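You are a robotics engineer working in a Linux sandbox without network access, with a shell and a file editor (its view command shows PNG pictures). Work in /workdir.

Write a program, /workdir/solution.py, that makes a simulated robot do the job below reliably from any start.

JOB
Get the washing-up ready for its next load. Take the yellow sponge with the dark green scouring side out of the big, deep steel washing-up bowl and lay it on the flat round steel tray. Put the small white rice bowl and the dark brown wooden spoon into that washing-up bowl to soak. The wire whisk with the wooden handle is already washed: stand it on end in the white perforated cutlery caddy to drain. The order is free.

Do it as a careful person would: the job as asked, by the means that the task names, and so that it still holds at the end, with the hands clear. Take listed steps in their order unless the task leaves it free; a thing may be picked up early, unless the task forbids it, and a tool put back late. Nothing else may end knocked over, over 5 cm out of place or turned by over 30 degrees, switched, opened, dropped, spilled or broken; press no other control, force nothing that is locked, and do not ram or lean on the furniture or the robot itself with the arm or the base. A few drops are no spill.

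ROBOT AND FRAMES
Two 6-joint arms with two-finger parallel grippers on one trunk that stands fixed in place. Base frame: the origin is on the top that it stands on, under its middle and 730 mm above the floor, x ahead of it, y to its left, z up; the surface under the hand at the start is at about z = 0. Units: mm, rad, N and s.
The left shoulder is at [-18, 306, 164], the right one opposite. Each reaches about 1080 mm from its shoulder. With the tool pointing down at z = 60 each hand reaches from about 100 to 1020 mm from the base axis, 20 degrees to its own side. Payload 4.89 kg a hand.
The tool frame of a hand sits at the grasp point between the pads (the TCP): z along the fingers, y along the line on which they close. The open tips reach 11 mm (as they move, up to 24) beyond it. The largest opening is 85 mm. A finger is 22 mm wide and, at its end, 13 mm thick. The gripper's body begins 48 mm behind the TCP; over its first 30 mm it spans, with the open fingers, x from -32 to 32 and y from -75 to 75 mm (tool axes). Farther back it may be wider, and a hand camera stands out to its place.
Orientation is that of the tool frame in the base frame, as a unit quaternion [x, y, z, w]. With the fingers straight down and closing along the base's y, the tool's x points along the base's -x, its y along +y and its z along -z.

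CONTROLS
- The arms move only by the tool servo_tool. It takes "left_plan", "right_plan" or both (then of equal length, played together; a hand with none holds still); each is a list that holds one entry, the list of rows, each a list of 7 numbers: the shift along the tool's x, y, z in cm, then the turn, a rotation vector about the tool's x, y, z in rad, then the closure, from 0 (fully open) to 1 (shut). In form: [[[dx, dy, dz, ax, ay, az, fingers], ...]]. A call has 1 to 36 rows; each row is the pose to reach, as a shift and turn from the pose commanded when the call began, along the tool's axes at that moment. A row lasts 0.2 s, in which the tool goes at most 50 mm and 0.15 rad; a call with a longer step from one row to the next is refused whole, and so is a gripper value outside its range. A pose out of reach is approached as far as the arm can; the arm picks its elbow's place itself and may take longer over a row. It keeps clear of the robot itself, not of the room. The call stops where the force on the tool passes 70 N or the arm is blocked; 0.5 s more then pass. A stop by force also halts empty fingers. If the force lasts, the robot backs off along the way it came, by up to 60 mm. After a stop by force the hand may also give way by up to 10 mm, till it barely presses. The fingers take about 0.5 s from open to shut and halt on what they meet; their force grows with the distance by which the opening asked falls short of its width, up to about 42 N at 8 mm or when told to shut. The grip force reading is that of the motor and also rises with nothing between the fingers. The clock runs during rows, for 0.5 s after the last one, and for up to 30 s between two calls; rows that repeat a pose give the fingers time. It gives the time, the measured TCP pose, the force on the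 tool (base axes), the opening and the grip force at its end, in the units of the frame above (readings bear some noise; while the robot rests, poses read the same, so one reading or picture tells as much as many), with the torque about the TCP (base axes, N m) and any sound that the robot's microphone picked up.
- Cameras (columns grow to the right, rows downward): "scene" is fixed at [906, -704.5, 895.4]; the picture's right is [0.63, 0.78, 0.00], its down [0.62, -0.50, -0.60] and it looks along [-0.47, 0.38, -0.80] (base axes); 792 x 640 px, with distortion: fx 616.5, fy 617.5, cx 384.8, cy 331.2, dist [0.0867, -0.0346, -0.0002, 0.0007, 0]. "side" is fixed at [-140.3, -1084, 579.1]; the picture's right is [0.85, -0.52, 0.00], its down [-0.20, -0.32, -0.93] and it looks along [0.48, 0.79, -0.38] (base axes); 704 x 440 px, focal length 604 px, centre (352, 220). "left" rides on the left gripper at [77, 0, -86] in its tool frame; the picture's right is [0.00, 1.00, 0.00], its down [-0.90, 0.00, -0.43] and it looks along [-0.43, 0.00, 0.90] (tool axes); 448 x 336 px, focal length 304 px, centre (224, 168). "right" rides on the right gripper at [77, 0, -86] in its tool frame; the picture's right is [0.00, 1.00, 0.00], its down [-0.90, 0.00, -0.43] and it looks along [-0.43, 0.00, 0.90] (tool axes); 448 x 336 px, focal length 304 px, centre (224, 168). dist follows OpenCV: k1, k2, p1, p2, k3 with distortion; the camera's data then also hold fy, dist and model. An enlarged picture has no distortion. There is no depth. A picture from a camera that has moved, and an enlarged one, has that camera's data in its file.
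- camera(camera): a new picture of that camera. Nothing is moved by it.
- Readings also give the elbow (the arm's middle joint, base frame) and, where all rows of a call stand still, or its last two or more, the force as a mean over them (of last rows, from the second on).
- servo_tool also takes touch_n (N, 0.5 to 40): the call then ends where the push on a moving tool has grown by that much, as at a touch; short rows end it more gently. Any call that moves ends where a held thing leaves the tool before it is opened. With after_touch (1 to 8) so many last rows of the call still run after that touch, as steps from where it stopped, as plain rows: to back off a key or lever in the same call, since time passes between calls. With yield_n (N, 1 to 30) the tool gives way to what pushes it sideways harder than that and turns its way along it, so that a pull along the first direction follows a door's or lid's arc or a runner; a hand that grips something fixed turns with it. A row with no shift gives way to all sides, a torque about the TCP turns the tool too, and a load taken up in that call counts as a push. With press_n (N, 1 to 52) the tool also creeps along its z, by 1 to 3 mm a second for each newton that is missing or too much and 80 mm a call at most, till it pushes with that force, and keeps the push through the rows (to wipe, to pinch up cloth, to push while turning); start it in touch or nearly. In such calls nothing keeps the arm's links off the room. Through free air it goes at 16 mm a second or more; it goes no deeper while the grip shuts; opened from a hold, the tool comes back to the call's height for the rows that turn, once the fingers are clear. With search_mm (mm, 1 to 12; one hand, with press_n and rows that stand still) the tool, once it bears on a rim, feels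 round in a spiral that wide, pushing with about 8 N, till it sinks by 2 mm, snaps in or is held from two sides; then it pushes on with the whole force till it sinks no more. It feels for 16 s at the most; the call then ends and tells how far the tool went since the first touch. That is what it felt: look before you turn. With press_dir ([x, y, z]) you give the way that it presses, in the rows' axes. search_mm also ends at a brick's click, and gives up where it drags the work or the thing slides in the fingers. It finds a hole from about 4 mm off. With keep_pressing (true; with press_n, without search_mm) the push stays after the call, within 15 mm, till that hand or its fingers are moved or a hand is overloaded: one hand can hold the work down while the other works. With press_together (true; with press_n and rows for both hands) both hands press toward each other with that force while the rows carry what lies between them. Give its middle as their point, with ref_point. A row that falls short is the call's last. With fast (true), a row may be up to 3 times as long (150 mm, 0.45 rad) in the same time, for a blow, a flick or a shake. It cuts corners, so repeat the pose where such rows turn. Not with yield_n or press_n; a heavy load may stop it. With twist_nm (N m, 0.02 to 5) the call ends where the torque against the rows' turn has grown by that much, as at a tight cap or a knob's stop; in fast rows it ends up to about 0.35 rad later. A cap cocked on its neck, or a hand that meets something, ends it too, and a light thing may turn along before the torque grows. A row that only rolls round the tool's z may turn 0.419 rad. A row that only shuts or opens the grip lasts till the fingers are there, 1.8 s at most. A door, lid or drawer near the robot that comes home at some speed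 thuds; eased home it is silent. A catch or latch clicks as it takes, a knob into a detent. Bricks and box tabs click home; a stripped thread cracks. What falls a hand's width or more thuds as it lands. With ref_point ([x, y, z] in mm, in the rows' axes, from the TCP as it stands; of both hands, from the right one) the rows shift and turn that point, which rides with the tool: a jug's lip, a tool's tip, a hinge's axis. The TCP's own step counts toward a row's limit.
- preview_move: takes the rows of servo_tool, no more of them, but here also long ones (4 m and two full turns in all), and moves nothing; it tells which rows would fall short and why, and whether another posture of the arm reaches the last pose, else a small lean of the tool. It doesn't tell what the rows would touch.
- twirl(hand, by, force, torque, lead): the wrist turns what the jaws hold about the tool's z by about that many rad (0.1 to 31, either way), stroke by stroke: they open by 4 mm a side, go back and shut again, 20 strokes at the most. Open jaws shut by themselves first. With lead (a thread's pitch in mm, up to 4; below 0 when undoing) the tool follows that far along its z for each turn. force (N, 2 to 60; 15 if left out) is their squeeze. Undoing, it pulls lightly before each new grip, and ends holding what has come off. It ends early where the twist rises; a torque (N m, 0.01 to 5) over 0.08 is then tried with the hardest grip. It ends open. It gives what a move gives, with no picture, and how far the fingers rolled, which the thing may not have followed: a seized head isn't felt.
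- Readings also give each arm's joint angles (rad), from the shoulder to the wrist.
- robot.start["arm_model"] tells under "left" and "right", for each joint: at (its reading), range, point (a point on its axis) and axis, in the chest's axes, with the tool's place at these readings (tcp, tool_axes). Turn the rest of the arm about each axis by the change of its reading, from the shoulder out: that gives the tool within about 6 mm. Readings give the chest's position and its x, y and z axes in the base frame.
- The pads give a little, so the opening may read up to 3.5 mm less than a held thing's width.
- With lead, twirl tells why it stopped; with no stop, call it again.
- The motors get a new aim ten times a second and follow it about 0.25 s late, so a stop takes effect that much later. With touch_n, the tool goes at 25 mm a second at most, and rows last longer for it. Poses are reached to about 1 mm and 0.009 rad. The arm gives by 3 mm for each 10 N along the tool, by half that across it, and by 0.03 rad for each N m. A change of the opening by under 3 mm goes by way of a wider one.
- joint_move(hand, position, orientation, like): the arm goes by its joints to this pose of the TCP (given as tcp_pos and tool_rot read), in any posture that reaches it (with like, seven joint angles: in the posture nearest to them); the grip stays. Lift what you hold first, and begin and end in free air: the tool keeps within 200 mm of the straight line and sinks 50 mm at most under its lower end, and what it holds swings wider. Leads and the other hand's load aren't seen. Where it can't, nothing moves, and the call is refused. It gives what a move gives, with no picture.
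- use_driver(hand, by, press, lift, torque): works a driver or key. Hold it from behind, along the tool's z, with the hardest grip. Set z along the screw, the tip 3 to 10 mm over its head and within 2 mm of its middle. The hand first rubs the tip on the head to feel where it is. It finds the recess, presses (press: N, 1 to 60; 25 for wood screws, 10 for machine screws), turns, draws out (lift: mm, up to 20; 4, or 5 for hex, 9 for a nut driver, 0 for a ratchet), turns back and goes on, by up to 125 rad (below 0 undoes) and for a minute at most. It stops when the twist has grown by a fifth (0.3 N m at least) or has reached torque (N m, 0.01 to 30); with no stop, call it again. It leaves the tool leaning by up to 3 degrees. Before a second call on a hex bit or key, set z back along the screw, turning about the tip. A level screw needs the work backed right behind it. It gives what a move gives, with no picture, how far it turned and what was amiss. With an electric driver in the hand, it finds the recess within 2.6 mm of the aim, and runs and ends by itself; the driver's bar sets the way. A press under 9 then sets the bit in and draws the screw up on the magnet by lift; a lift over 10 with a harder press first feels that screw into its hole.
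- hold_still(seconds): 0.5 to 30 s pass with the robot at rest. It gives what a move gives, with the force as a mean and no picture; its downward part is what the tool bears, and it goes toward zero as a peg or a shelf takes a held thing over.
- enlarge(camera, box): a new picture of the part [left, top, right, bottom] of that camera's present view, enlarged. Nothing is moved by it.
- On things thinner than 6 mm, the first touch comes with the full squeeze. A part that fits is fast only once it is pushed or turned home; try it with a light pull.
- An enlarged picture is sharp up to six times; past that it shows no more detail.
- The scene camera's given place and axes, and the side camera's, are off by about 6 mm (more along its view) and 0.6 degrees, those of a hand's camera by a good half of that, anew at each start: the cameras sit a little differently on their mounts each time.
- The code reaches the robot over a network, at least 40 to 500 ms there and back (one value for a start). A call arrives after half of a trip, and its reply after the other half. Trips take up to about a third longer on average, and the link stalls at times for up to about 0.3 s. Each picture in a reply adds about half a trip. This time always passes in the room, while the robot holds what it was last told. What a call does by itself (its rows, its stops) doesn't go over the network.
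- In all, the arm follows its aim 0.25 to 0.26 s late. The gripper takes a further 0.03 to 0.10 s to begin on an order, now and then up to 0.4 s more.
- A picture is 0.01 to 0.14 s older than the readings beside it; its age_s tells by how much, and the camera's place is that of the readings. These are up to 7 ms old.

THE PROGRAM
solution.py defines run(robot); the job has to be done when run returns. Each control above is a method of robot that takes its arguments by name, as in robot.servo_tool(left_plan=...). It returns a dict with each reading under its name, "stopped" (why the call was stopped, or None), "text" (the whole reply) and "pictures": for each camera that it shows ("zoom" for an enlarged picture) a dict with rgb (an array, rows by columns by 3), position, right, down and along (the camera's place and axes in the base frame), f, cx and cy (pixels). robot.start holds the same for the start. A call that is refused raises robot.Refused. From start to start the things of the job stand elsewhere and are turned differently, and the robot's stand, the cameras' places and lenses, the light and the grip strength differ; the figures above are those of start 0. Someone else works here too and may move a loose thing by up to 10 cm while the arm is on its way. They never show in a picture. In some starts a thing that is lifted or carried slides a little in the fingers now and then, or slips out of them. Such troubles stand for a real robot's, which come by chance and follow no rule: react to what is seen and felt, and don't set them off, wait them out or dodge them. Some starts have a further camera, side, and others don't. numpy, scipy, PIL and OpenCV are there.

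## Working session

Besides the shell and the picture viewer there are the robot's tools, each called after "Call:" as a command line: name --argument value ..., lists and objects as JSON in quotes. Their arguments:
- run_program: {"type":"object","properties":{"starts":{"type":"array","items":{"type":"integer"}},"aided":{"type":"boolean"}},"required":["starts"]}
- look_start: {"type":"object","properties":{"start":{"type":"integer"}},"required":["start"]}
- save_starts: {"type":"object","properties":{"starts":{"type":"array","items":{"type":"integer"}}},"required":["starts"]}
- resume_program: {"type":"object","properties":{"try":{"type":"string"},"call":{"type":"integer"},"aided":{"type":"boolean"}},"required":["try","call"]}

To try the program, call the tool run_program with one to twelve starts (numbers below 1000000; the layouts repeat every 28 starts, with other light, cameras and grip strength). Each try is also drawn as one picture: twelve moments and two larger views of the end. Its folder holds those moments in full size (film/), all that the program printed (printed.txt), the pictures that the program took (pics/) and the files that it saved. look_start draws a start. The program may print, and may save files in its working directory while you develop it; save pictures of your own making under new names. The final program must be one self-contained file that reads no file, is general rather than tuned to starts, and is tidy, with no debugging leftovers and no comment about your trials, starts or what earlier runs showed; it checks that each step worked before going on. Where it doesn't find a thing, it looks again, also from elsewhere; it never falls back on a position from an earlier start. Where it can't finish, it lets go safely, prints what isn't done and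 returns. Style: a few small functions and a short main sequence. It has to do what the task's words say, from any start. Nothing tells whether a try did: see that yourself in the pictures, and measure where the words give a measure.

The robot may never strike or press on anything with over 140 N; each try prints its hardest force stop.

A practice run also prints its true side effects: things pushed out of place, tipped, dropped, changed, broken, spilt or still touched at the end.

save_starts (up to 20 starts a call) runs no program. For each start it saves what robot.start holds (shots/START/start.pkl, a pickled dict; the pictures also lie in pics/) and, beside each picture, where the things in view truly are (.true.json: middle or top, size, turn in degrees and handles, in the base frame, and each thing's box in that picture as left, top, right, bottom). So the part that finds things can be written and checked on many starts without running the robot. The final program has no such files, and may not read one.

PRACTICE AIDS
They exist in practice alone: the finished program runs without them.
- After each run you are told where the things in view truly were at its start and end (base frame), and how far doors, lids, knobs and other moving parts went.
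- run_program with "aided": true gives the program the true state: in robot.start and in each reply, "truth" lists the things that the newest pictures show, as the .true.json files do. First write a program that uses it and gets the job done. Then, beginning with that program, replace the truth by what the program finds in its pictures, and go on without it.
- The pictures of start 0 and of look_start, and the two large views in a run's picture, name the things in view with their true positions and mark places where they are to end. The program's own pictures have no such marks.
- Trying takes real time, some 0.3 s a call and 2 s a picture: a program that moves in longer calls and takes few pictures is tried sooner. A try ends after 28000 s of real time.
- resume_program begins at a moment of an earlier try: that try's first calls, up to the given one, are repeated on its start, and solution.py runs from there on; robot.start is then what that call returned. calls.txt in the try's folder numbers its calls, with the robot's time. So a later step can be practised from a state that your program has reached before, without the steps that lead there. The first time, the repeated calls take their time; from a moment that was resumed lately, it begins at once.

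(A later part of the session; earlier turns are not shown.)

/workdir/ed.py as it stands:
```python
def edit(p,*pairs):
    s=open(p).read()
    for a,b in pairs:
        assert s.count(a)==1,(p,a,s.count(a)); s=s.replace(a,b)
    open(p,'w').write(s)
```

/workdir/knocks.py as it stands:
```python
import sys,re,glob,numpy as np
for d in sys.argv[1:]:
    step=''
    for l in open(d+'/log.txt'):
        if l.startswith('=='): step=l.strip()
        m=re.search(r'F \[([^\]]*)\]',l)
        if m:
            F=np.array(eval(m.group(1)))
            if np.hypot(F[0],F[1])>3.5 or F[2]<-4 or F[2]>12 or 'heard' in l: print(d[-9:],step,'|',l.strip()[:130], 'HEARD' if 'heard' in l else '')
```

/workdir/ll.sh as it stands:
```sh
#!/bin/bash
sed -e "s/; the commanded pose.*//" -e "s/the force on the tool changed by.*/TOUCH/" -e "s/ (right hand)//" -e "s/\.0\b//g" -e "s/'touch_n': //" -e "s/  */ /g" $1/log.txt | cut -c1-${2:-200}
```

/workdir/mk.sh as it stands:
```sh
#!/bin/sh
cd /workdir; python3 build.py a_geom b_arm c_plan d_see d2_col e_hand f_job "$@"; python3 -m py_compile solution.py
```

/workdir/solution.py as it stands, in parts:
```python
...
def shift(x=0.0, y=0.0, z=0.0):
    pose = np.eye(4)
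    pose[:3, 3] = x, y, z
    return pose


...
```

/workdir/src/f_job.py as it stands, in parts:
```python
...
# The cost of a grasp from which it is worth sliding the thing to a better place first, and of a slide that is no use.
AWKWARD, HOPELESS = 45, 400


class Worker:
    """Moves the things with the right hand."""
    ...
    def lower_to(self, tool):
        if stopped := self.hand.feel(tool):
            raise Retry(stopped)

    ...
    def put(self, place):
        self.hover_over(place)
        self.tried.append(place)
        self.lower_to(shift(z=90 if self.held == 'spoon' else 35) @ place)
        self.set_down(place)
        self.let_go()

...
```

Call:
run_program --starts '[1048,1050,1060,1061,1062,1063,1064,1067,1070,1075,1077,1078]'

```text
start 1048: the program ran to its end; ended at 456 s after 167 calls; force stops 0; side effects: none; picture: runs/055_start1048/film.png
truly, at the start (base frame, mm): scouring sponge middle [645.0, -421.0, 41.0]; round steel tray top [585.0, -100.0, 3.0], turned -90.0 degrees; rice bowl middle [-24.0, -172.0, 31.0], turned 45.0 degrees; steel washing bowl top [595.0, -427.0, 3.0], turned -90.0 degrees; wooden eating spoon middle [300.0, -130.0, 4.0], turned -90.0 degrees; wire egg whisk middle [403.0, -67.0, 9.0], turned -85.0 degrees; steel washing bowl middle [595.0, -407.0, 69.0], turned -90.0 degrees; plastic cup middle [400.0, -650.0, 56.0], turned -90.0 degrees; round steel tray middle [585.0, -100.0, 20.0], turned -90.0 degrees; measuring jug middle [500.0, 220.0, 73.0], turned 60.0 degrees
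truly, at the end (base frame, mm): scouring sponge middle [600.0, -103.0, 24.0]; round steel tray top [585.0, -100.0, 3.0], turned -90.0 degrees; rice bowl middle [580.0, -394.0, 35.0], turned -53.0 degrees; steel washing bowl top [595.0, -427.0, 3.0], turned -90.0 degrees; wooden eating spoon middle [623.0, -423.0, 7.0], turned -166.0 degrees; wire egg whisk middle [332.0, -301.0, 92.0], turned -118.0 degrees; spray bottle trigger middle [198.0, 542.0, 225.0], turned to -0.0 degrees (shut 0.0, open 20.0); cutlery caddy middle [330.0, -294.0, 54.0], turned 177.0 degrees; spray bottle middle [230.0, 560.0, 135.0], turned 30.0 degrees; steel washing bowl middle [595.0, -407.0, 69.0], turned -90.0 degrees
truly, parts that move: spray bottle trigger turns from 0 (shut) to 20 (open) degrees: -0 at the start, -0 to -0 on the way, -0 at the end
spoon: stopped in row 10 (right hand): the held thing left the tool; the commanded pose is now the measured one
bowl: stopped in row 19 (right hand): the force on the tool changed by as much as was asked; the commanded pose now lies on the row's line, as far along as the tool got
whisk: stopped in row 10 (right hand): the held thing left the tool; the commanded pose is now the measured one
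All done.

start 1050: the program ran to its end; ended at 271 s after 100 calls; force stops 0; side effects: none; picture: runs/055_start1050/film.png
truly, at the start (base frame, mm): scouring sponge middle [645.0, -521.0, 41.0]; round steel tray top [685.0, -160.0, 3.0], turned 5.0 degrees; rice bowl middle [98.0, -183.0, 31.0], turned 18.0 degrees; steel washing bowl top [595.0, -527.0, 3.0], turned -90.0 degrees; wooden eating spoon middle [308.0, -341.0, 4.0], turned 96.0 degrees; wire egg whisk middle [388.0, -246.0, 9.0], turned -90.0 degrees; cutlery caddy top [270.0, -570.0, 2.0], turned 29.0 degrees; lid middle [595.0, 255.0, 282.0], turned 90.0 degrees; measuring jug middle [500.0, 120.0, 73.0], turned 60.0 degrees; steel washing bowl middle [595.0, -507.0, 69.0], turned -90.0 degrees; plastic cup middle [400.0, -750.0, 56.0], turned -90.0 degrees; cutlery caddy middle [274.0, -568.0, 54.0], turned 28.0 degrees; olive oil bottle middle [595.0, 255.0, 144.0], turned 90.0 degrees; round steel tray middle [685.0, -160.0, 20.0], turned 5.0 degrees
truly, at the end (base frame, mm): scouring sponge middle [699.0, -165.0, 24.0]; round steel tray top [685.0, -160.0, 3.0], turned 5.0 degrees; rice bowl middle [610.0, -512.0, 35.0], turned 115.0 degrees; steel washing bowl top [595.0, -527.0, 3.0], turned -90.0 degrees; wooden eating spoon middle [567.0, -509.0, 8.0], turned 72.0 degrees; wire egg whisk middle [268.0, -572.0, 92.0], turned 159.0 degrees; cutlery caddy top [270.0, -570.0, 2.0], turned 29.0 degrees; spray bottle trigger middle [198.0, 442.0, 225.0], turned to -0.0 degrees (shut 0.0, open 20.0); cutlery caddy middle [274.0, -568.0, 54.0], turned 28.0 degrees; plastic cup middle [400.0, -750.0, 56.0], turned -90.0 degrees; spray bottle middle [230.0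, 460.0, 135.0], turned 30.0 degrees; steel washing bowl middle [595.0, -507.0, 69.0], turned -90.0 degrees; lid middle [595.0, 255.0, 282.0], turned 90.0 degrees
truly, parts that move: spray bottle trigger turns from 0 (shut) to 20 (open) degrees: -0 at the start, -0 to -0 on the way, -0 at the end
All done.

start 1060: the program ran to its end; ended at 276 s after 101 calls; force stops 0; side effects: none; picture: runs/055_start1060/film.png
truly, at the start (base frame, mm): scouring sponge middle [645.0, -521.0, 41.0]; round steel tray top [585.0, -200.0, 3.0], turned -90.0 degrees; rice bowl middle [71.0, -169.0, 31.0], turned 19.0 degrees; steel washing bowl top [595.0, -527.0, 3.0], turned -90.0 degrees; wooden eating spoon middle [300.0, -230.0, 4.0], turned -90.0 degrees; wire egg whisk middle [357.0, -170.0, 9.0], turned 78.0 degrees; cutlery caddy top [309.0, -437.0, 2.0], turned 47.0 degrees; lid middle [595.0, 255.0, 282.0], turned 90.0 degrees; steel washing bowl middle [595.0, -507.0, 69.0], turned -90.0 degrees; measuring jug middle [500.0, 120.0, 73.0], turned 60.0 degrees; plastic cup middle [400.0, -750.0, 56.0], turned -90.0 degrees; cutlery caddy middle [312.0, -433.0, 54.0], turned 46.0 degrees; olive oil bottle middle [595.0, 255.0, 144.0], turned 90.0 degrees
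truly, at the end (base frame, mm): scouring sponge middle [600.0, -205.0, 24.0]; round steel tray top [585.0, -200.0, 3.0], turned -90.0 degrees; rice bowl middle [601.0, -521.0, 35.0], turned 68.0 degrees; steel washing bowl top [595.0, -527.0, 3.0], turned -90.0 degrees; wooden eating spoon middle [585.0, -480.0, 8.0], turned -150.0 degrees; wire egg whisk middle [304.0, -444.0, 92.0], turned 101.0 degrees; cutlery caddy top [309.0, -437.0, 2.0], turned 47.0 degrees; spray bottle trigger middle [198.0, 442.0, 225.0], turned to -0.0 degrees (shut 0.0, open 20.0); cutlery caddy middle [312.0, -433.0, 54.0], turned 46.0 degrees; steel washing bowl middle [595.0, -507.0, 69.0], turned -90.0 degrees; spray bottle middle [230.0, 460.0, 135.0], turned 30.0 degrees; lid middle [595.0, 255.0, 282.0], turned 90.0 degrees
truly, parts that move: spray bottle trigger turns from 0 (shut) to 20 (open) degrees: -0 at the start, -0 to -0 on the way, -0 at the end
All done.

start 1061: the program ran to its end; ended at 424 s after 145 calls; force stops 0; side effects: none; picture: runs/055_start1061/film.png
truly, at the start (base frame, mm): scouring sponge middle [645.0, -421.0, 41.0]; round steel tray top [588.0, -51.0, 3.0], turned -89.0 degrees; rice bowl middle [33.0, -213.0, 31.0], turned -47.0 degrees; steel washing bowl top [595.0, -427.0, 3.0], turned -90.0 degrees; wooden eating spoon middle [305.0, -179.0, 4.0], turned -94.0 degrees; wire egg whisk middle [243.0, -140.0, 9.0], turned 90.0 degrees; cutlery caddy top [217.0, -400.0, 2.0], turned -23.0 degrees; cutlery caddy middle [222.0, -402.0, 54.0], turned -24.0 degrees; plastic cup middle [400.0, -650.0, 56.0], turned -90.0 degrees; round steel tray middle [588.0, -51.0, 20.0], turned -89.0 degrees; steel washing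 bowl middle [595.0, -407.0, 69.0], turned -90.0 degrees
truly, at the end (base frame, mm): scouring sponge middle [597.0, -51.0, 24.0]; round steel tray top [588.0, -51.0, 3.0], turned -89.0 degrees; rice bowl middle [585.0, -419.0, 35.0], turned 18.0 degrees; steel washing bowl top [595.0, -425.0, 3.0], turned -90.0 degrees; wooden eating spoon middle [595.0, -374.0, 8.0], turned 180.0 degrees; wire egg whisk middle [210.0, -407.0, 92.0], turned -113.0 degrees; cutlery caddy top [217.0, -400.0, 2.0], turned -23.0 degrees; cutlery caddy middle [222.0, -402.0, 54.0], turned -24.0 degrees; plastic cup middle [400.0, -650.0, 56.0], turned -90.0 degrees
bowl: stopped in row 26 (right hand): the force on the tool changed by as much as was asked; the commanded pose now lies on the row's line, as far along as the tool got
bowl: the bowl has moved
bowl: stopped in row 1 (right hand): the held thing left the tool; the commanded pose is now the measured one
All done.

start 1062: the program ran to its end; ended at 268 s after 100 calls; force stops 0; side effects: none; picture: runs/055_start1062/film.png
truly, at the start (base frame, mm): scouring sponge middle [645.0, -421.0, 41.0]; round steel tray top [607.0, -61.0, 3.0], turned 93.0 degrees; rice bowl middle [172.0, -222.0, 31.0], turned 118.0 degrees; steel washing bowl top [595.0, -427.0, 3.0], turned -90.0 degrees; wooden eating spoon middle [300.0, -130.0, 4.0], turned -90.0 degrees; wire egg whisk middle [373.0, -131.0, 9.0], turned 86.0 degrees; cutlery caddy top [236.0, -392.0, 2.0], turned 127.0 degrees; plastic cup middle [400.0, -650.0, 56.0], turned -90.0 degrees; lid middle [595.0, 355.0, 282.0], turned 90.0 degrees; round steel tray middle [607.0, -61.0, 20.0], turned 93.0 degrees; steel washing bowl middle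 [595.0, -407.0, 69.0], turned -90.0 degrees; measuring jug middle [500.0, 220.0, 73.0], turned 60.0 degrees; cutlery caddy middle [233.0, -388.0, 54.0], turned 126.0 degrees; chopping board middle [515.0, -893.0, 160.0], turned 0.0 degrees; chopping board middle [525.0, -893.0, 160.0], turned 0.0 degrees; olive oil bottle middle [595.0, 355.0, 144.0], turned 90.0 degrees
truly, at the end (base frame, mm): scouring sponge middle [620.0, -62.0, 24.0]; round steel tray top [607.0, -61.0, 3.0], turned 93.0 degrees; rice bowl middle [574.0, -423.0, 35.0], turned 151.0 degrees; steel washing bowl top [595.0, -427.0, 3.0], turned -90.0 degrees; wooden eating spoon middle [613.0, -393.0, 8.0], turned 144.0 degrees; wire egg whisk middle [235.0, -393.0, 92.0], turned 14.0 degrees; cutlery caddy top [236.0, -392.0, 2.0], turned 127.0 degrees; spray bottle trigger middle [198.0, 542.0, 225.0], turned to -0.0 degrees (shut 0.0, open 20.0); cutlery caddy middle [233.0, -388.0, 54.0], turned 126.0 degrees; lid middle [595.0, 355.0, 282.0], turned 90.0 degrees; spray bottle middle [230.0, 560.0, 135.0], turned 30.0 degrees; plastic cup middle [400.0, -650.0, 56.0], turned -90.0 degrees; steel washing bowl middle [595.0, -407.0, 69.0], turned -90.0 degrees
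truly, parts that move: spray bottle trigger turns from 0 (shut) to 20 (open) degrees: -0 at the start, -0 to -0 on the way, -0 at the end
spoon: stopped in row 15 (right hand): the held thing left the tool; the commanded pose is now the measured one
All done.

start 1063: the program ran to its end; ended at 354 s after 125 calls; force stops 0; side effects: none; picture: runs/055_start1063/film.png
truly, at the start (base frame, mm): scouring sponge middle [645.0, -471.0, 41.0]; round steel tray top [585.0, -150.0, 3.0], turned -90.0 degrees; rice bowl middle [66.0, -169.0, 31.0], turned 118.0 degrees; steel washing bowl top [595.0, -477.0, 3.0], turned -90.0 degrees; wooden eating spoon middle [247.0, -180.0, 4.0], turned -93.0 degrees; wire egg whisk middle [326.0, -262.0, 9.0], turned -80.0 degrees; cutlery caddy top [233.0, -388.0, 2.0], turned 104.0 degrees; cutlery caddy middle [232.0, -383.0, 54.0], turned 103.0 degrees; steel washing bowl middle [595.0, -457.0, 69.0], turned -90.0 degrees; measuring jug middle [500.0, 170.0, 73.0], turned 60.0 degrees
truly, at the end (base frame, mm): scouring sponge middle [601.0, -151.0, 24.0]; round steel tray top [584.0, -150.0, 3.0], turned -90.0 degrees; rice bowl middle [604.0, -471.0, 35.0], turned -105.0 degrees; steel washing bowl top [595.0, -477.0, 3.0], turned -90.0 degrees; wooden eating spoon middle [584.0, -432.0, 8.0], turned -150.0 degrees; wire egg whisk middle [224.0, -390.0, 92.0], turned -119.0 degrees; cutlery caddy top [233.0, -388.0, 2.0], turned 104.0 degrees; cutlery caddy middle [232.0, -383.0, 54.0], turned 103.0 degrees
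bowl: the bowl has moved
All done.

start 1064: the program ran to its end; ended at 269 s after 100 calls; force stops 0; side effects: none; picture: runs/055_start1064/film.png
truly, at the start (base frame, mm): scouring sponge middle [645.0, -521.0, 41.0]; round steel tray top [585.0, -200.0, 3.0], turned -90.0 degrees; rice bowl middle [65.0, -146.0, 31.0], turned -167.0 degrees; steel washing bowl top [595.0, -527.0, 3.0], turned -90.0 degrees; wooden eating spoon middle [255.0, -431.0, 4.0], turned 45.0 degrees; wire egg whisk middle [388.0, -246.0, 9.0], turned -90.0 degrees; cutlery caddy top [302.0, -214.0, 2.0], turned 67.0 degrees; lid middle [595.0, 255.0, 282.0], turned 90.0 degrees; steel washing bowl middle [595.0, -507.0, 69.0], turned -90.0 degrees; plastic cup middle [400.0, -750.0, 56.0], turned -90.0 degrees; measuring jug middle [500.0, 120.0, 73.0], turned 60.0 degrees
truly, at the end (base frame, mm): scouring sponge middle [592.0, -208.0, 24.0]; round steel tray top [585.0, -200.0, 3.0], turned -90.0 degrees; rice bowl middle [608.0, -514.0, 35.0], turned 18.0 degrees; steel washing bowl top [595.0, -527.0, 3.0], turned -90.0 degrees; wooden eating spoon middle [563.0, -497.0, 8.0], turned 58.0 degrees; wire egg whisk middle [296.0, -209.0, 92.0], turned 106.0 degrees; cutlery caddy top [302.0, -214.0, 2.0], turned 67.0 degrees; spray bottle trigger middle [198.0, 442.0, 225.0], turned to -0.0 degrees (shut 0.0, open 20.0); cutlery caddy middle [304.0, -210.0, 54.0], turned 66.0 degrees; spray bottle middle [230.0, 460.0, 135.0], turned 30.0 degrees; round steel tray middle [585.0, -200.0, 20.0], turned -90.0 degrees; lid middle [595.0, 255.0, 282.0], turned 90.0 degrees
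truly, parts that move: spray bottle trigger turns from 0 (shut) to 20 (open) degrees: -0 at the start, -0 to -0 on the way, -0 at the end
All done.

start 1067: the program ran to its end; ended at 309 s after 117 calls; force stops 0; side effects: none; picture: runs/055_start1067/film.png
truly, at the start (base frame, mm): scouring sponge middle [595.0, -471.0, 41.0]; round steel tray top [672.0, -106.0, 3.0], turned 87.0 degrees; rice bowl middle [52.0, -181.0, 31.0], turned -123.0 degrees; steel washing bowl top [545.0, -477.0, 3.0], turned -90.0 degrees; wooden eating spoon middle [242.0, -255.0, 4.0], turned 121.0 degrees; wire egg whisk middle [420.0, -79.0, 9.0], turned 76.0 degrees; cutlery caddy top [304.0, -473.0, 2.0], turned 135.0 degrees; lid middle [545.0, 305.0, 282.0], turned 90.0 degrees; measuring jug middle [450.0, 170.0, 73.0], turned 60.0 degrees; round steel tray middle [672.0, -106.0, 20.0], turned 87.0 degrees; mug middle [730.0, 132.0, 48.0], turned -90.0 degrees; steel washing bowl middle [545.0, -457.0, 69.0], turned -90.0 degrees; olive oil bottle middle [545.0, 305.0, 144.0], turned 90.0 degrees; plastic cup middle [350.0, -700.0, 56.0], turned -90.0 degrees; cutlery caddy middle [300.0, -470.0, 54.0], turned 134.0 degrees
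truly, at the end (base frame, mm): scouring sponge middle [680.0, -114.0, 24.0]; round steel tray top [672.0, -106.0, 3.0], turned 87.0 degrees; rice bowl middle [560.0, -458.0, 35.0], turned -33.0 degrees; steel washing bowl top [545.0, -477.0, 3.0], turned -90.0 degrees; wooden eating spoon middle [518.0, -465.0, 8.0], turned 90.0 degrees; wire egg whisk middle [299.0, -471.0, 92.0], turned 103.0 degrees; cutlery caddy top [304.0, -473.0, 2.0], turned 135.0 degrees; spray bottle trigger middle [148.0, 492.0, 225.0], turned to -0.0 degrees (shut 0.0, open 20.0); cutlery caddy middle [300.0, -470.0, 54.0], turned 134.0 degrees; steel washing bowl middle [545.0, -457.0, 69.0], turned -90.0 degrees; lid middle [545.0, 305.0, 282.0], turned 90.0 degrees; plastic cup middle [350.0, -700.0, 56.0], turned -90.0 degrees; spray bottle middle [180.0, 510.0, 135.0], turned 30.0 degrees
truly, parts that move: spray bottle trigger turns from 0 (shut) to 20 (open) degrees: -0 at the start, -0 to -0 on the way, -0 at the end
All done.

start 1070: the program ran to its end; ended at 267 s after 101 calls; force stops 0; side effects: none; picture: runs/055_start1070/film.png
truly, at the start (base frame, mm): scouring sponge middle [645.0, -521.0, 41.0]; round steel tray top [585.0, -200.0, 3.0], turned -90.0 degrees; rice bowl middle [132.0, -210.0, 31.0], turned 57.0 degrees; steel washing bowl top [595.0, -527.0, 3.0], turned -90.0 degrees; wooden eating spoon middle [300.0, -230.0, 4.0], turned -90.0 degrees; wire egg whisk middle [388.0, -246.0, 9.0], turned -90.0 degrees; lid middle [595.0, 255.0, 282.0], turned 90.0 degrees; measuring jug middle [500.0, 120.0, 73.0], turned 60.0 degrees; steel washing bowl middle [595.0, -507.0, 69.0], turned -90.0 degrees; cutlery caddy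 middle [253.0, -519.0, 54.0], turned -10.0 degrees; olive oil bottle middle [595.0, 255.0, 144.0], turned 90.0 degrees; round steel tray middle [585.0, -200.0, 20.0], turned -90.0 degrees
truly, at the end (base frame, mm): scouring sponge middle [600.0, -200.0, 24.0]; round steel tray top [585.0, -200.0, 3.0], turned -90.0 degrees; rice bowl middle [607.0, -516.0, 35.0], turned 115.0 degrees; steel washing bowl top [595.0, -527.0, 3.0], turned -90.0 degrees; wooden eating spoon middle [579.0, -485.0, 8.0], turned -135.0 degrees; wire egg whisk middle [241.0, -529.0, 92.0], turned 123.0 degrees; cutlery caddy top [248.0, -518.0, 2.0], turned -9.0 degrees; spray bottle trigger middle [198.0, 442.0, 225.0], turned to -0.0 degrees (shut 0.0, open 20.0); cutlery caddy middle [253.0, -519.0, 54.0], turned -10.0 degrees; spray bottle middle [230.0, 460.0, 135.0], turned 30.0 degrees; plastic cup middle [400.0, -750.0, 56.0], turned -90.0 degrees; steel washing bowl middle [595.0, -507.0, 69.0], turned -90.0 degrees; lid middle [595.0, 255.0, 282.0], turned 90.0 degrees
truly, parts that move: spray bottle trigger turns from 0 (shut) to 20 (open) degrees: -0 at the start, -0 to -0 on the way, -0 at the end
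All done.

start 1075: the program ran to its end; ended at 337 s after 115 calls; force stops 0; side effects: none; picture: runs/055_start1075/film.png
truly, at the start (base frame, mm): scouring sponge middle [595.0, -471.0, 41.0]; round steel tray top [535.0, -150.0, 3.0], turned -90.0 degrees; rice bowl middle [72.0, -158.0, 31.0], turned -113.0 degrees; steel washing bowl top [545.0, -477.0, 3.0], turned -90.0 degrees; wooden eating spoon middle [250.0, -180.0, 4.0], turned -90.0 degrees; wire egg whisk middle [298.0, -187.0, 9.0], turned -91.0 degrees; cutlery caddy top [299.0, -445.0, 2.0], turned 11.0 degrees; lid middle [545.0, 305.0, 282.0], turned 90.0 degrees; steel washing bowl middle [545.0, -457.0, 69.0], turned -90.0 degrees; measuring jug middle [450.0, 170.0, 73.0], turned 60.0 degrees; cutlery caddy middle [304.0, -444.0, 54.0], turned 10.0 degrees; plastic cup middle [350.0, -700.0, 56.0], turned -90.0 degrees; round steel tray middle [535.0, -150.0, 20.0], turned -90.0 degrees; olive oil bottle middle [545.0, 305.0, 144.0], turned 90.0 degrees
truly, at the end (base frame, mm): scouring sponge middle [543.0, -149.0, 24.0]; round steel tray top [535.0, -150.0, 3.0], turned -90.0 degrees; rice bowl middle [541.0, -471.0, 35.0], turned -56.0 degrees; steel washing bowl top [545.0, -477.0, 3.0], turned -90.0 degrees; wooden eating spoon middle [546.0, -427.0, 8.0], turned 180.0 degrees; wire egg whisk middle [298.0, -451.0, 92.0], turned -14.0 degrees; cutlery caddy middle [304.0, -444.0, 54.0], turned 10.0 degrees; spray bottle trigger middle [148.0, 492.0, 225.0], turned to -0.0 degrees (shut 0.0, open 20.0); steel washing bowl middle [545.0, -457.0, 69.0], turned -90.0 degrees; lid middle [545.0, 305.0, 282.0], turned 90.0 degrees; spray bottle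 middle [180.0, 510.0, 135.0], turned 30.0 degrees; plastic cup middle [350.0, -700.0, 56.0], turned -90.0 degrees
truly, parts that move: spray bottle trigger turns from 0 (shut) to 20 (open) degrees: -0 at the start, -0 to -0 on the way, -0 at the end
All done.

start 1077: the program ran to its end; ended at 310 s after 118 calls; force stops 0; side effects: none; picture: runs/055_start1077/film.png
truly, at the start (base frame, mm): scouring sponge middle [645.0, -421.0, 41.0]; round steel tray top [585.0, -100.0, 3.0], turned -90.0 degrees; rice bowl middle [159.0, -172.0, 31.0], turned 96.0 degrees; steel washing bowl top [595.0, -427.0, 3.0], turned -90.0 degrees; wooden eating spoon middle [140.0, -290.0, 4.0], turned -179.0 degrees; wire egg whisk middle [353.0, -60.0, 9.0], turned 47.0 degrees; cutlery caddy top [287.0, -493.0, 2.0], turned 87.0 degrees; cutlery caddy middle [287.0, -488.0, 54.0], turned 86.0 degrees; steel washing bowl middle [595.0, -407.0, 69.0], turned -90.0 degrees; plastic cup middle [400.0, -650.0, 56.0], turned -90.0 degrees
truly, at the end (base frame, mm): scouring sponge middle [599.0, -101.0, 24.0]; round steel tray top [585.0, -100.0, 3.0], turned -90.0 degrees; rice bowl middle [601.0, -420.0, 35.0], turned 162.0 degrees; steel washing bowl top [595.0, -427.0, 3.0], turned -90.0 degrees; wooden eating spoon middle [593.0, -379.0, 8.0], turned -165.0 degrees; wire egg whisk middle [282.0, -494.0, 92.0], turned -9.0 degrees; cutlery caddy top [286.0, -491.0, 2.0], turned 88.0 degrees; spray bottle trigger middle [198.0, 542.0, 225.0], turned to -0.0 degrees (shut 0.0, open 20.0); cutlery caddy middle [286.0, -486.0, 54.0], turned 87.0 degrees; plastic cup middle [400.0, -650.0, 56.0], turned -90.0 degrees; lid middle [595.0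, 355.0, 282.0], turned 90.0 degrees; spray bottle middle [230.0, 560.0, 135.0], turned 30.0 degrees; steel washing bowl middle [595.0, -407.0, 69.0], turned -90.0 degrees
truly, parts that move: spray bottle trigger turns from 0 (shut) to 20 (open) degrees: -0 at the start, -0 to -0 on the way, -0 at the end
All done.

start 1078: the program ran to its end; ended at 287 s after 100 calls; force stops 0; side effects: none; picture: runs/055_start1078/film.png
truly, at the start (base frame, mm): scouring sponge middle [645.0, -521.0, 41.0]; round steel tray top [685.0, -160.0, 3.0], turned 5.0 degrees; rice bowl middle [98.0, -183.0, 31.0], turned 18.0 degrees; steel washing bowl top [595.0, -527.0, 3.0], turned -90.0 degrees; wooden eating spoon middle [308.0, -341.0, 4.0], turned 96.0 degrees; wire egg whisk middle [388.0, -246.0, 9.0], turned -90.0 degrees; cutlery caddy top [270.0, -570.0, 2.0], turned 29.0 degrees; lid middle [595.0, 255.0, 282.0], turned 90.0 degrees; steel washing bowl middle [595.0, -507.0, 69.0], turned -90.0 degrees; measuring jug middle [500.0, 120.0, 73.0], turned 60.0 degrees; plastic cup middle [400.0, -750.0, 56.0], turned -90.0 degrees; cutlery caddy middle [274.0, -568.0, 54.0], turned 28.0 degrees
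truly, at the end (base frame, mm): scouring sponge middle [698.0, -165.0, 24.0]; round steel tray top [685.0, -160.0, 3.0], turned 5.0 degrees; rice bowl middle [609.0, -509.0, 35.0], turned 109.0 degrees; steel washing bowl top [595.0, -527.0, 3.0], turned -90.0 degrees; wooden eating spoon middle [568.0, -512.0, 8.0], turned 69.0 degrees; wire egg whisk middle [262.0, -576.0, 92.0], turned 130.0 degrees; cutlery caddy top [270.0, -570.0, 2.0], turned 29.0 degrees; spray bottle trigger middle [198.0, 442.0, 225.0], turned to -0.0 degrees (shut 0.0, open 20.0); cutlery caddy middle [274.0, -568.0, 54.0], turned 28.0 degrees; plastic cup middle [400.0, -750.0, 56.0], turned -90.0 degrees; spray bottle middle [230.0, 460.0, 135.0], turned 30.0 degrees; steel washing bowl middle [595.0, -507.0, 69.0], turned -90.0 degrees; lid middle [595.0, 255.0, 282.0], turned 90.0 degrees
truly, parts that move: spray bottle trigger turns from 0 (shut) to 20 (open) degrees: -0 at the start, -0 to -0 on the way, -0 at the end
All done.
```

```bash
cd /workdir && python3 knocks.py runs/055_start* | cut -c1-150; ./ll.sh runs/055_start1048 130 | grep -B22 -A14 "RETRY in put.*TOUCH" | cut -c1-140; echo; ./ll.sh runs/055_start1061 130 | grep -B12 -A14 "RETRY in put.*TOUCH" | cut -c1-140
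```

```text
start1048 == put | 134.4 17 {'touch_n': 4} [576.0, -381.5, 202.2] F [-0.7, 0.0, -0.1] gap 0.0 34.2 stopped in row 10 (right hand): the held thing lef 
start1063 == confirm bowl | 212.8 3  [120.1, -106.0, 60.7] F [-4.4, 0.1, 9.0] gap 8.6 42.7 
== locate basin
 148.2 7 [565, -417.2, 338.2] F [-0.5, 0.2, -0.6] gap 85 0.1 
 PIC 18 [ 593. -399. 449.] mount [ 5 -4 -4]
 see basin 2.8 [594, -404, 0] yaw 0
== locate bowl
 155.6 26 [11.5, -177.2, 249.7] F [-0.9, 0.1, 0] gap 85 0.1 
 PIC 19 [ -20. -169. 361.] mount [ 5 -4 -4]
 see bowl 3.9 [-24, -172, 0] yaw 0
 PLAN plan_carry bowl 63 ([61, 16, 59], 36, 'skew', 0, 11, 'tilt', 10, [596, -433, 62]) 1.7s
== take bowl
 163 14 [35.1, -156, 196.6] F [0.1, 0.1, -0.1] gap 36.6 0.1 
 167.1 17 {4} [38.2, -155.5, 114.7] F [0.3, 0, 0] gap 36.6 0.1 
== confirm bowl
 PIC 20 [ 33. -76. 200.] mount [ 5 -4 -4]
 see bowl 2.8 [-24, -172, 0] yaw 0
 170.2 10 {4} [36.4, -155.9, 67.5] F [0, 0.3, 0.3] gap 36.6 0.1 
 172.6 8 {3} [37.4, -154.8, 58.2] F [-0.8, 0.4, -0.1] gap 36.6 0 
 174.3 3 [36.4, -155, 61.1] F [-0.4, -1, 9.8] gap 8.5 43.4 
 177 10 [31.9, -156.1, 224.5] F [0.3, -0.6, -1.8] gap 6.4 42.9 
== put
 182.3 23 [597.4, -433.4, 227.4] F [1.2, -0.3, -2.5] gap 6.4 44 
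 186.8 27 {4} [596, -432.3, 138.7] F [-0.3, -1.6, -1.8] gap 6.4 43.8 stopped in row 19: TOUCH
!! RETRY in put stopped in row 19: TOUCH
!! RETRY in advance stopped in row 19: TOUCH
== recover
 188.1 3 [596, -432.3, 138.7] F [0.5, -1.8, -2.3] gap 6.4 43.5 
 190 6 [596.4, -432.2, 227.4] F [-0.5, -0.1, -1.8] gap 6.4 43.4 
 195.3 23 [35.3, -156, 225.9] F [-0.3, -0.2, -2.4] gap 6.4 43.3 
 202.2 31 {4} [36.5, -154.9, 72.2] F [0.3, -0.9, -1.9] gap 6.4 43.3 
 203.4 17 {2} [36.3, -155.1, 72.1] F [0.5, -0.7, -1.5] gap 6.4 43.5 stopped in row 2: TOUCH
 204.9 3 [36.3, -155.1, 72.1] F [0.2, -0.1, 0.5] gap 35.9 0.1 
 207.2 8 [34.6, -154.4, 196.8] F [0, -0.1, 0.5] gap 35.9 0.2 
== advance bowl
== locate basin
 212.9 23 [568, -419.2, 342.7] F [0.2, 0.2, 0.2] gap 85 0 
 PIC 21 [ 595. -400. 454.] mount [ 5 -4 -3]
 see basin 2.3 [594, -402, 0] yaw 0

 178.3 22 [48.2, -156.7, 193] F [-0.7, -0.1, -0.5] gap 36 0 
 182.3 16 {4} [46.5, -157.3, 114] F [0.9, 0.2, -0.1] gap 36 0 
== confirm bowl
 PIC 19 [ 120. -174. 200.] mount [0 0 2]
 see bowl 2.1 [34, -214, 0] yaw 0
 185.6 10 {4} [50.6, -153.2, 69.1] F [-0.7, 0.2, 0.5] gap 36 0 
 188.2 9 {3} [49.2, -155.8, 58.2] F [0.6, 0.2, 1.1] gap 36 0.1 
 189.8 3 [48.7, -156.4, 61] F [-3, -1.1, 11.1] gap 11.7 44.9 
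 192.5 10 [48.8, -159.6, 222.2] F [1.3, 0.1, -2.3] gap 3.2 41.3 
== put
 198.1 24 [642.1, -400.4, 226.4] F [-0.7, 1, -1.7] gap 3.3 40.4 
 204.3 26 {4} [642.9, -395.2, 102.9] F [0.3, 1, -1.8] gap 3.5 40.8 stopped in row 26: TOUCH
!! RETRY in put stopped in row 26: TOUCH
!! RETRY in advance stopped in row 26: TOUCH
== recover
 205.7 3 [642.9, -395.2, 102.9] F [0.5, 0.7, -1.1] gap 3.5 41 
 208 8 [642.1, -396.8, 227.6] F [-0.5, 0, -2.5] gap 3.5 41.2 
 213.6 24 [49.4, -153.1, 226.9] F [0.2, -0.5, -1.9] gap 3.5 41.4 
 220 31 {4} [49.2, -154.6, 96.5] F [0, 0.7, -1.4] gap 3.4 40.7 stopped in row 28: TOUCH
 221.6 3 [49.3, -154.5, 96.6] F [-0.5, 0.8, -0.2] gap 36.2 0.1 
 223.6 6 [50.4, -153.8, 193.2] F [1, 0, 1] gap 36.2 0 
== advance bowl
== locate basin
 229 22 [584.2, -373.7, 339.9] F [-0.4, -0.4, 0.1] gap 85.6 0 
 PIC 20 [ 594. -403. 451.] mount [0 0 2]
 see basin 3.2 [594, -408, 0] yaw 0
== locate bowl
```

```bash
cd /workdir && ./ll.sh runs/055_start1048 130 | grep -A16 "134.4" | cut -c1-120; python3 lk.py 055s1048:17 055s1048:18 055s1048:21 >/dev/null; ls runs/055_start1048/film
```

```text
 134.4 17 {4} [576, -381.5, 202.2] F [-0.7, 0, -0.1] gap 0 34.2 stopped in row 10: the held thing left the tool
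!! RETRY in put stopped in row 10: the held thing left the tool
!! RETRY in advance stopped in row 10: the held thing left the tool
== recover
 135.7 3 [576, -381.5, 202.1] F [0.1, 0.5, -0.3] gap 0 34.4 
 137.2 3 [576, -381.5, 202] F [0.8, 0.8, -0.6] gap 28.1 0 
 138.6 3 [575.9, -381.5, 222.6] F [0.2, -0.9, -0.2] gap 28.1 0.1 
== advance spoon
== locate basin
 141.1 7 [566.5, -421.2, 338.4] F [0.6, 0.5, 0.3] gap 85 0 
 PIC 16 [ 595. -403. 449.] mount [ 5 -4 -4]
 see basin 2.7 [594, -404, 0] yaw 0
 see spoon 4.8 [626, -418, 3] yaw -166 slope 0
== locate spoon
 144.6 7 [598.2, -433.3, 212.8] F [0.6, -0.3, -0.6] gap 85 0 
 PIC 17 [ 627. -415. 324.] mount [ 5 -4 -4]
 see spoon 4.9 [626, -418, 3] yaw -166 slope 0
00_0s.png
01_24s.png
02_58s.png
03_78s.png
04_103s.png
05_128s.png
06_167s.png
07_202s.png
08_257s.png
09_309s.png
10_387s.png
11_456s.png
```

View /tmp/m.png

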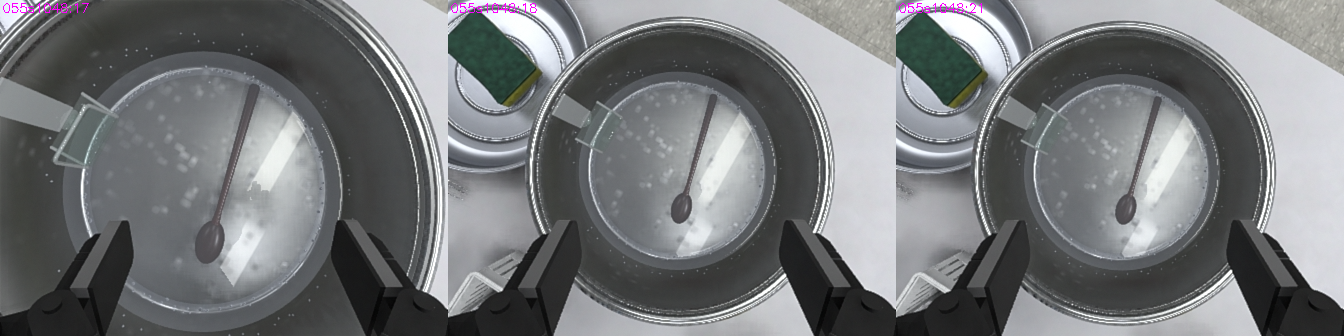

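```bash
cd /workdir && python3 - <<'EOF'
from ed import edit
edit('src/f_job.py',
("""        self.lower_to(shift(z=90 if self.held == 'spoon' else 35) @ place)
""","""        self.lower_to(shift(z=EARLY_TOUCH[self.held]) @ place)
"""),
("""AWKWARD, HOPELESS = 45, 400
""","""AWKWARD, HOPELESS = 45, 400
# How far above its place a thing may come to rest, as when it hangs askew in the fingers.
EARLY_TOUCH = {'sponge': 35, 'spoon': 90, 'bowl': 55, 'whisk': 35}
"""))
EOF
./mk.sh && awk 'length>120' solution.py | wc -l; grep -nE "open\(|shim|import os|pickle|json|truth|TODO" solution.py; cp solution.py old/solution_v13.py; rm -rf old/src13; cp -r src old/src13
```

```text
0
```

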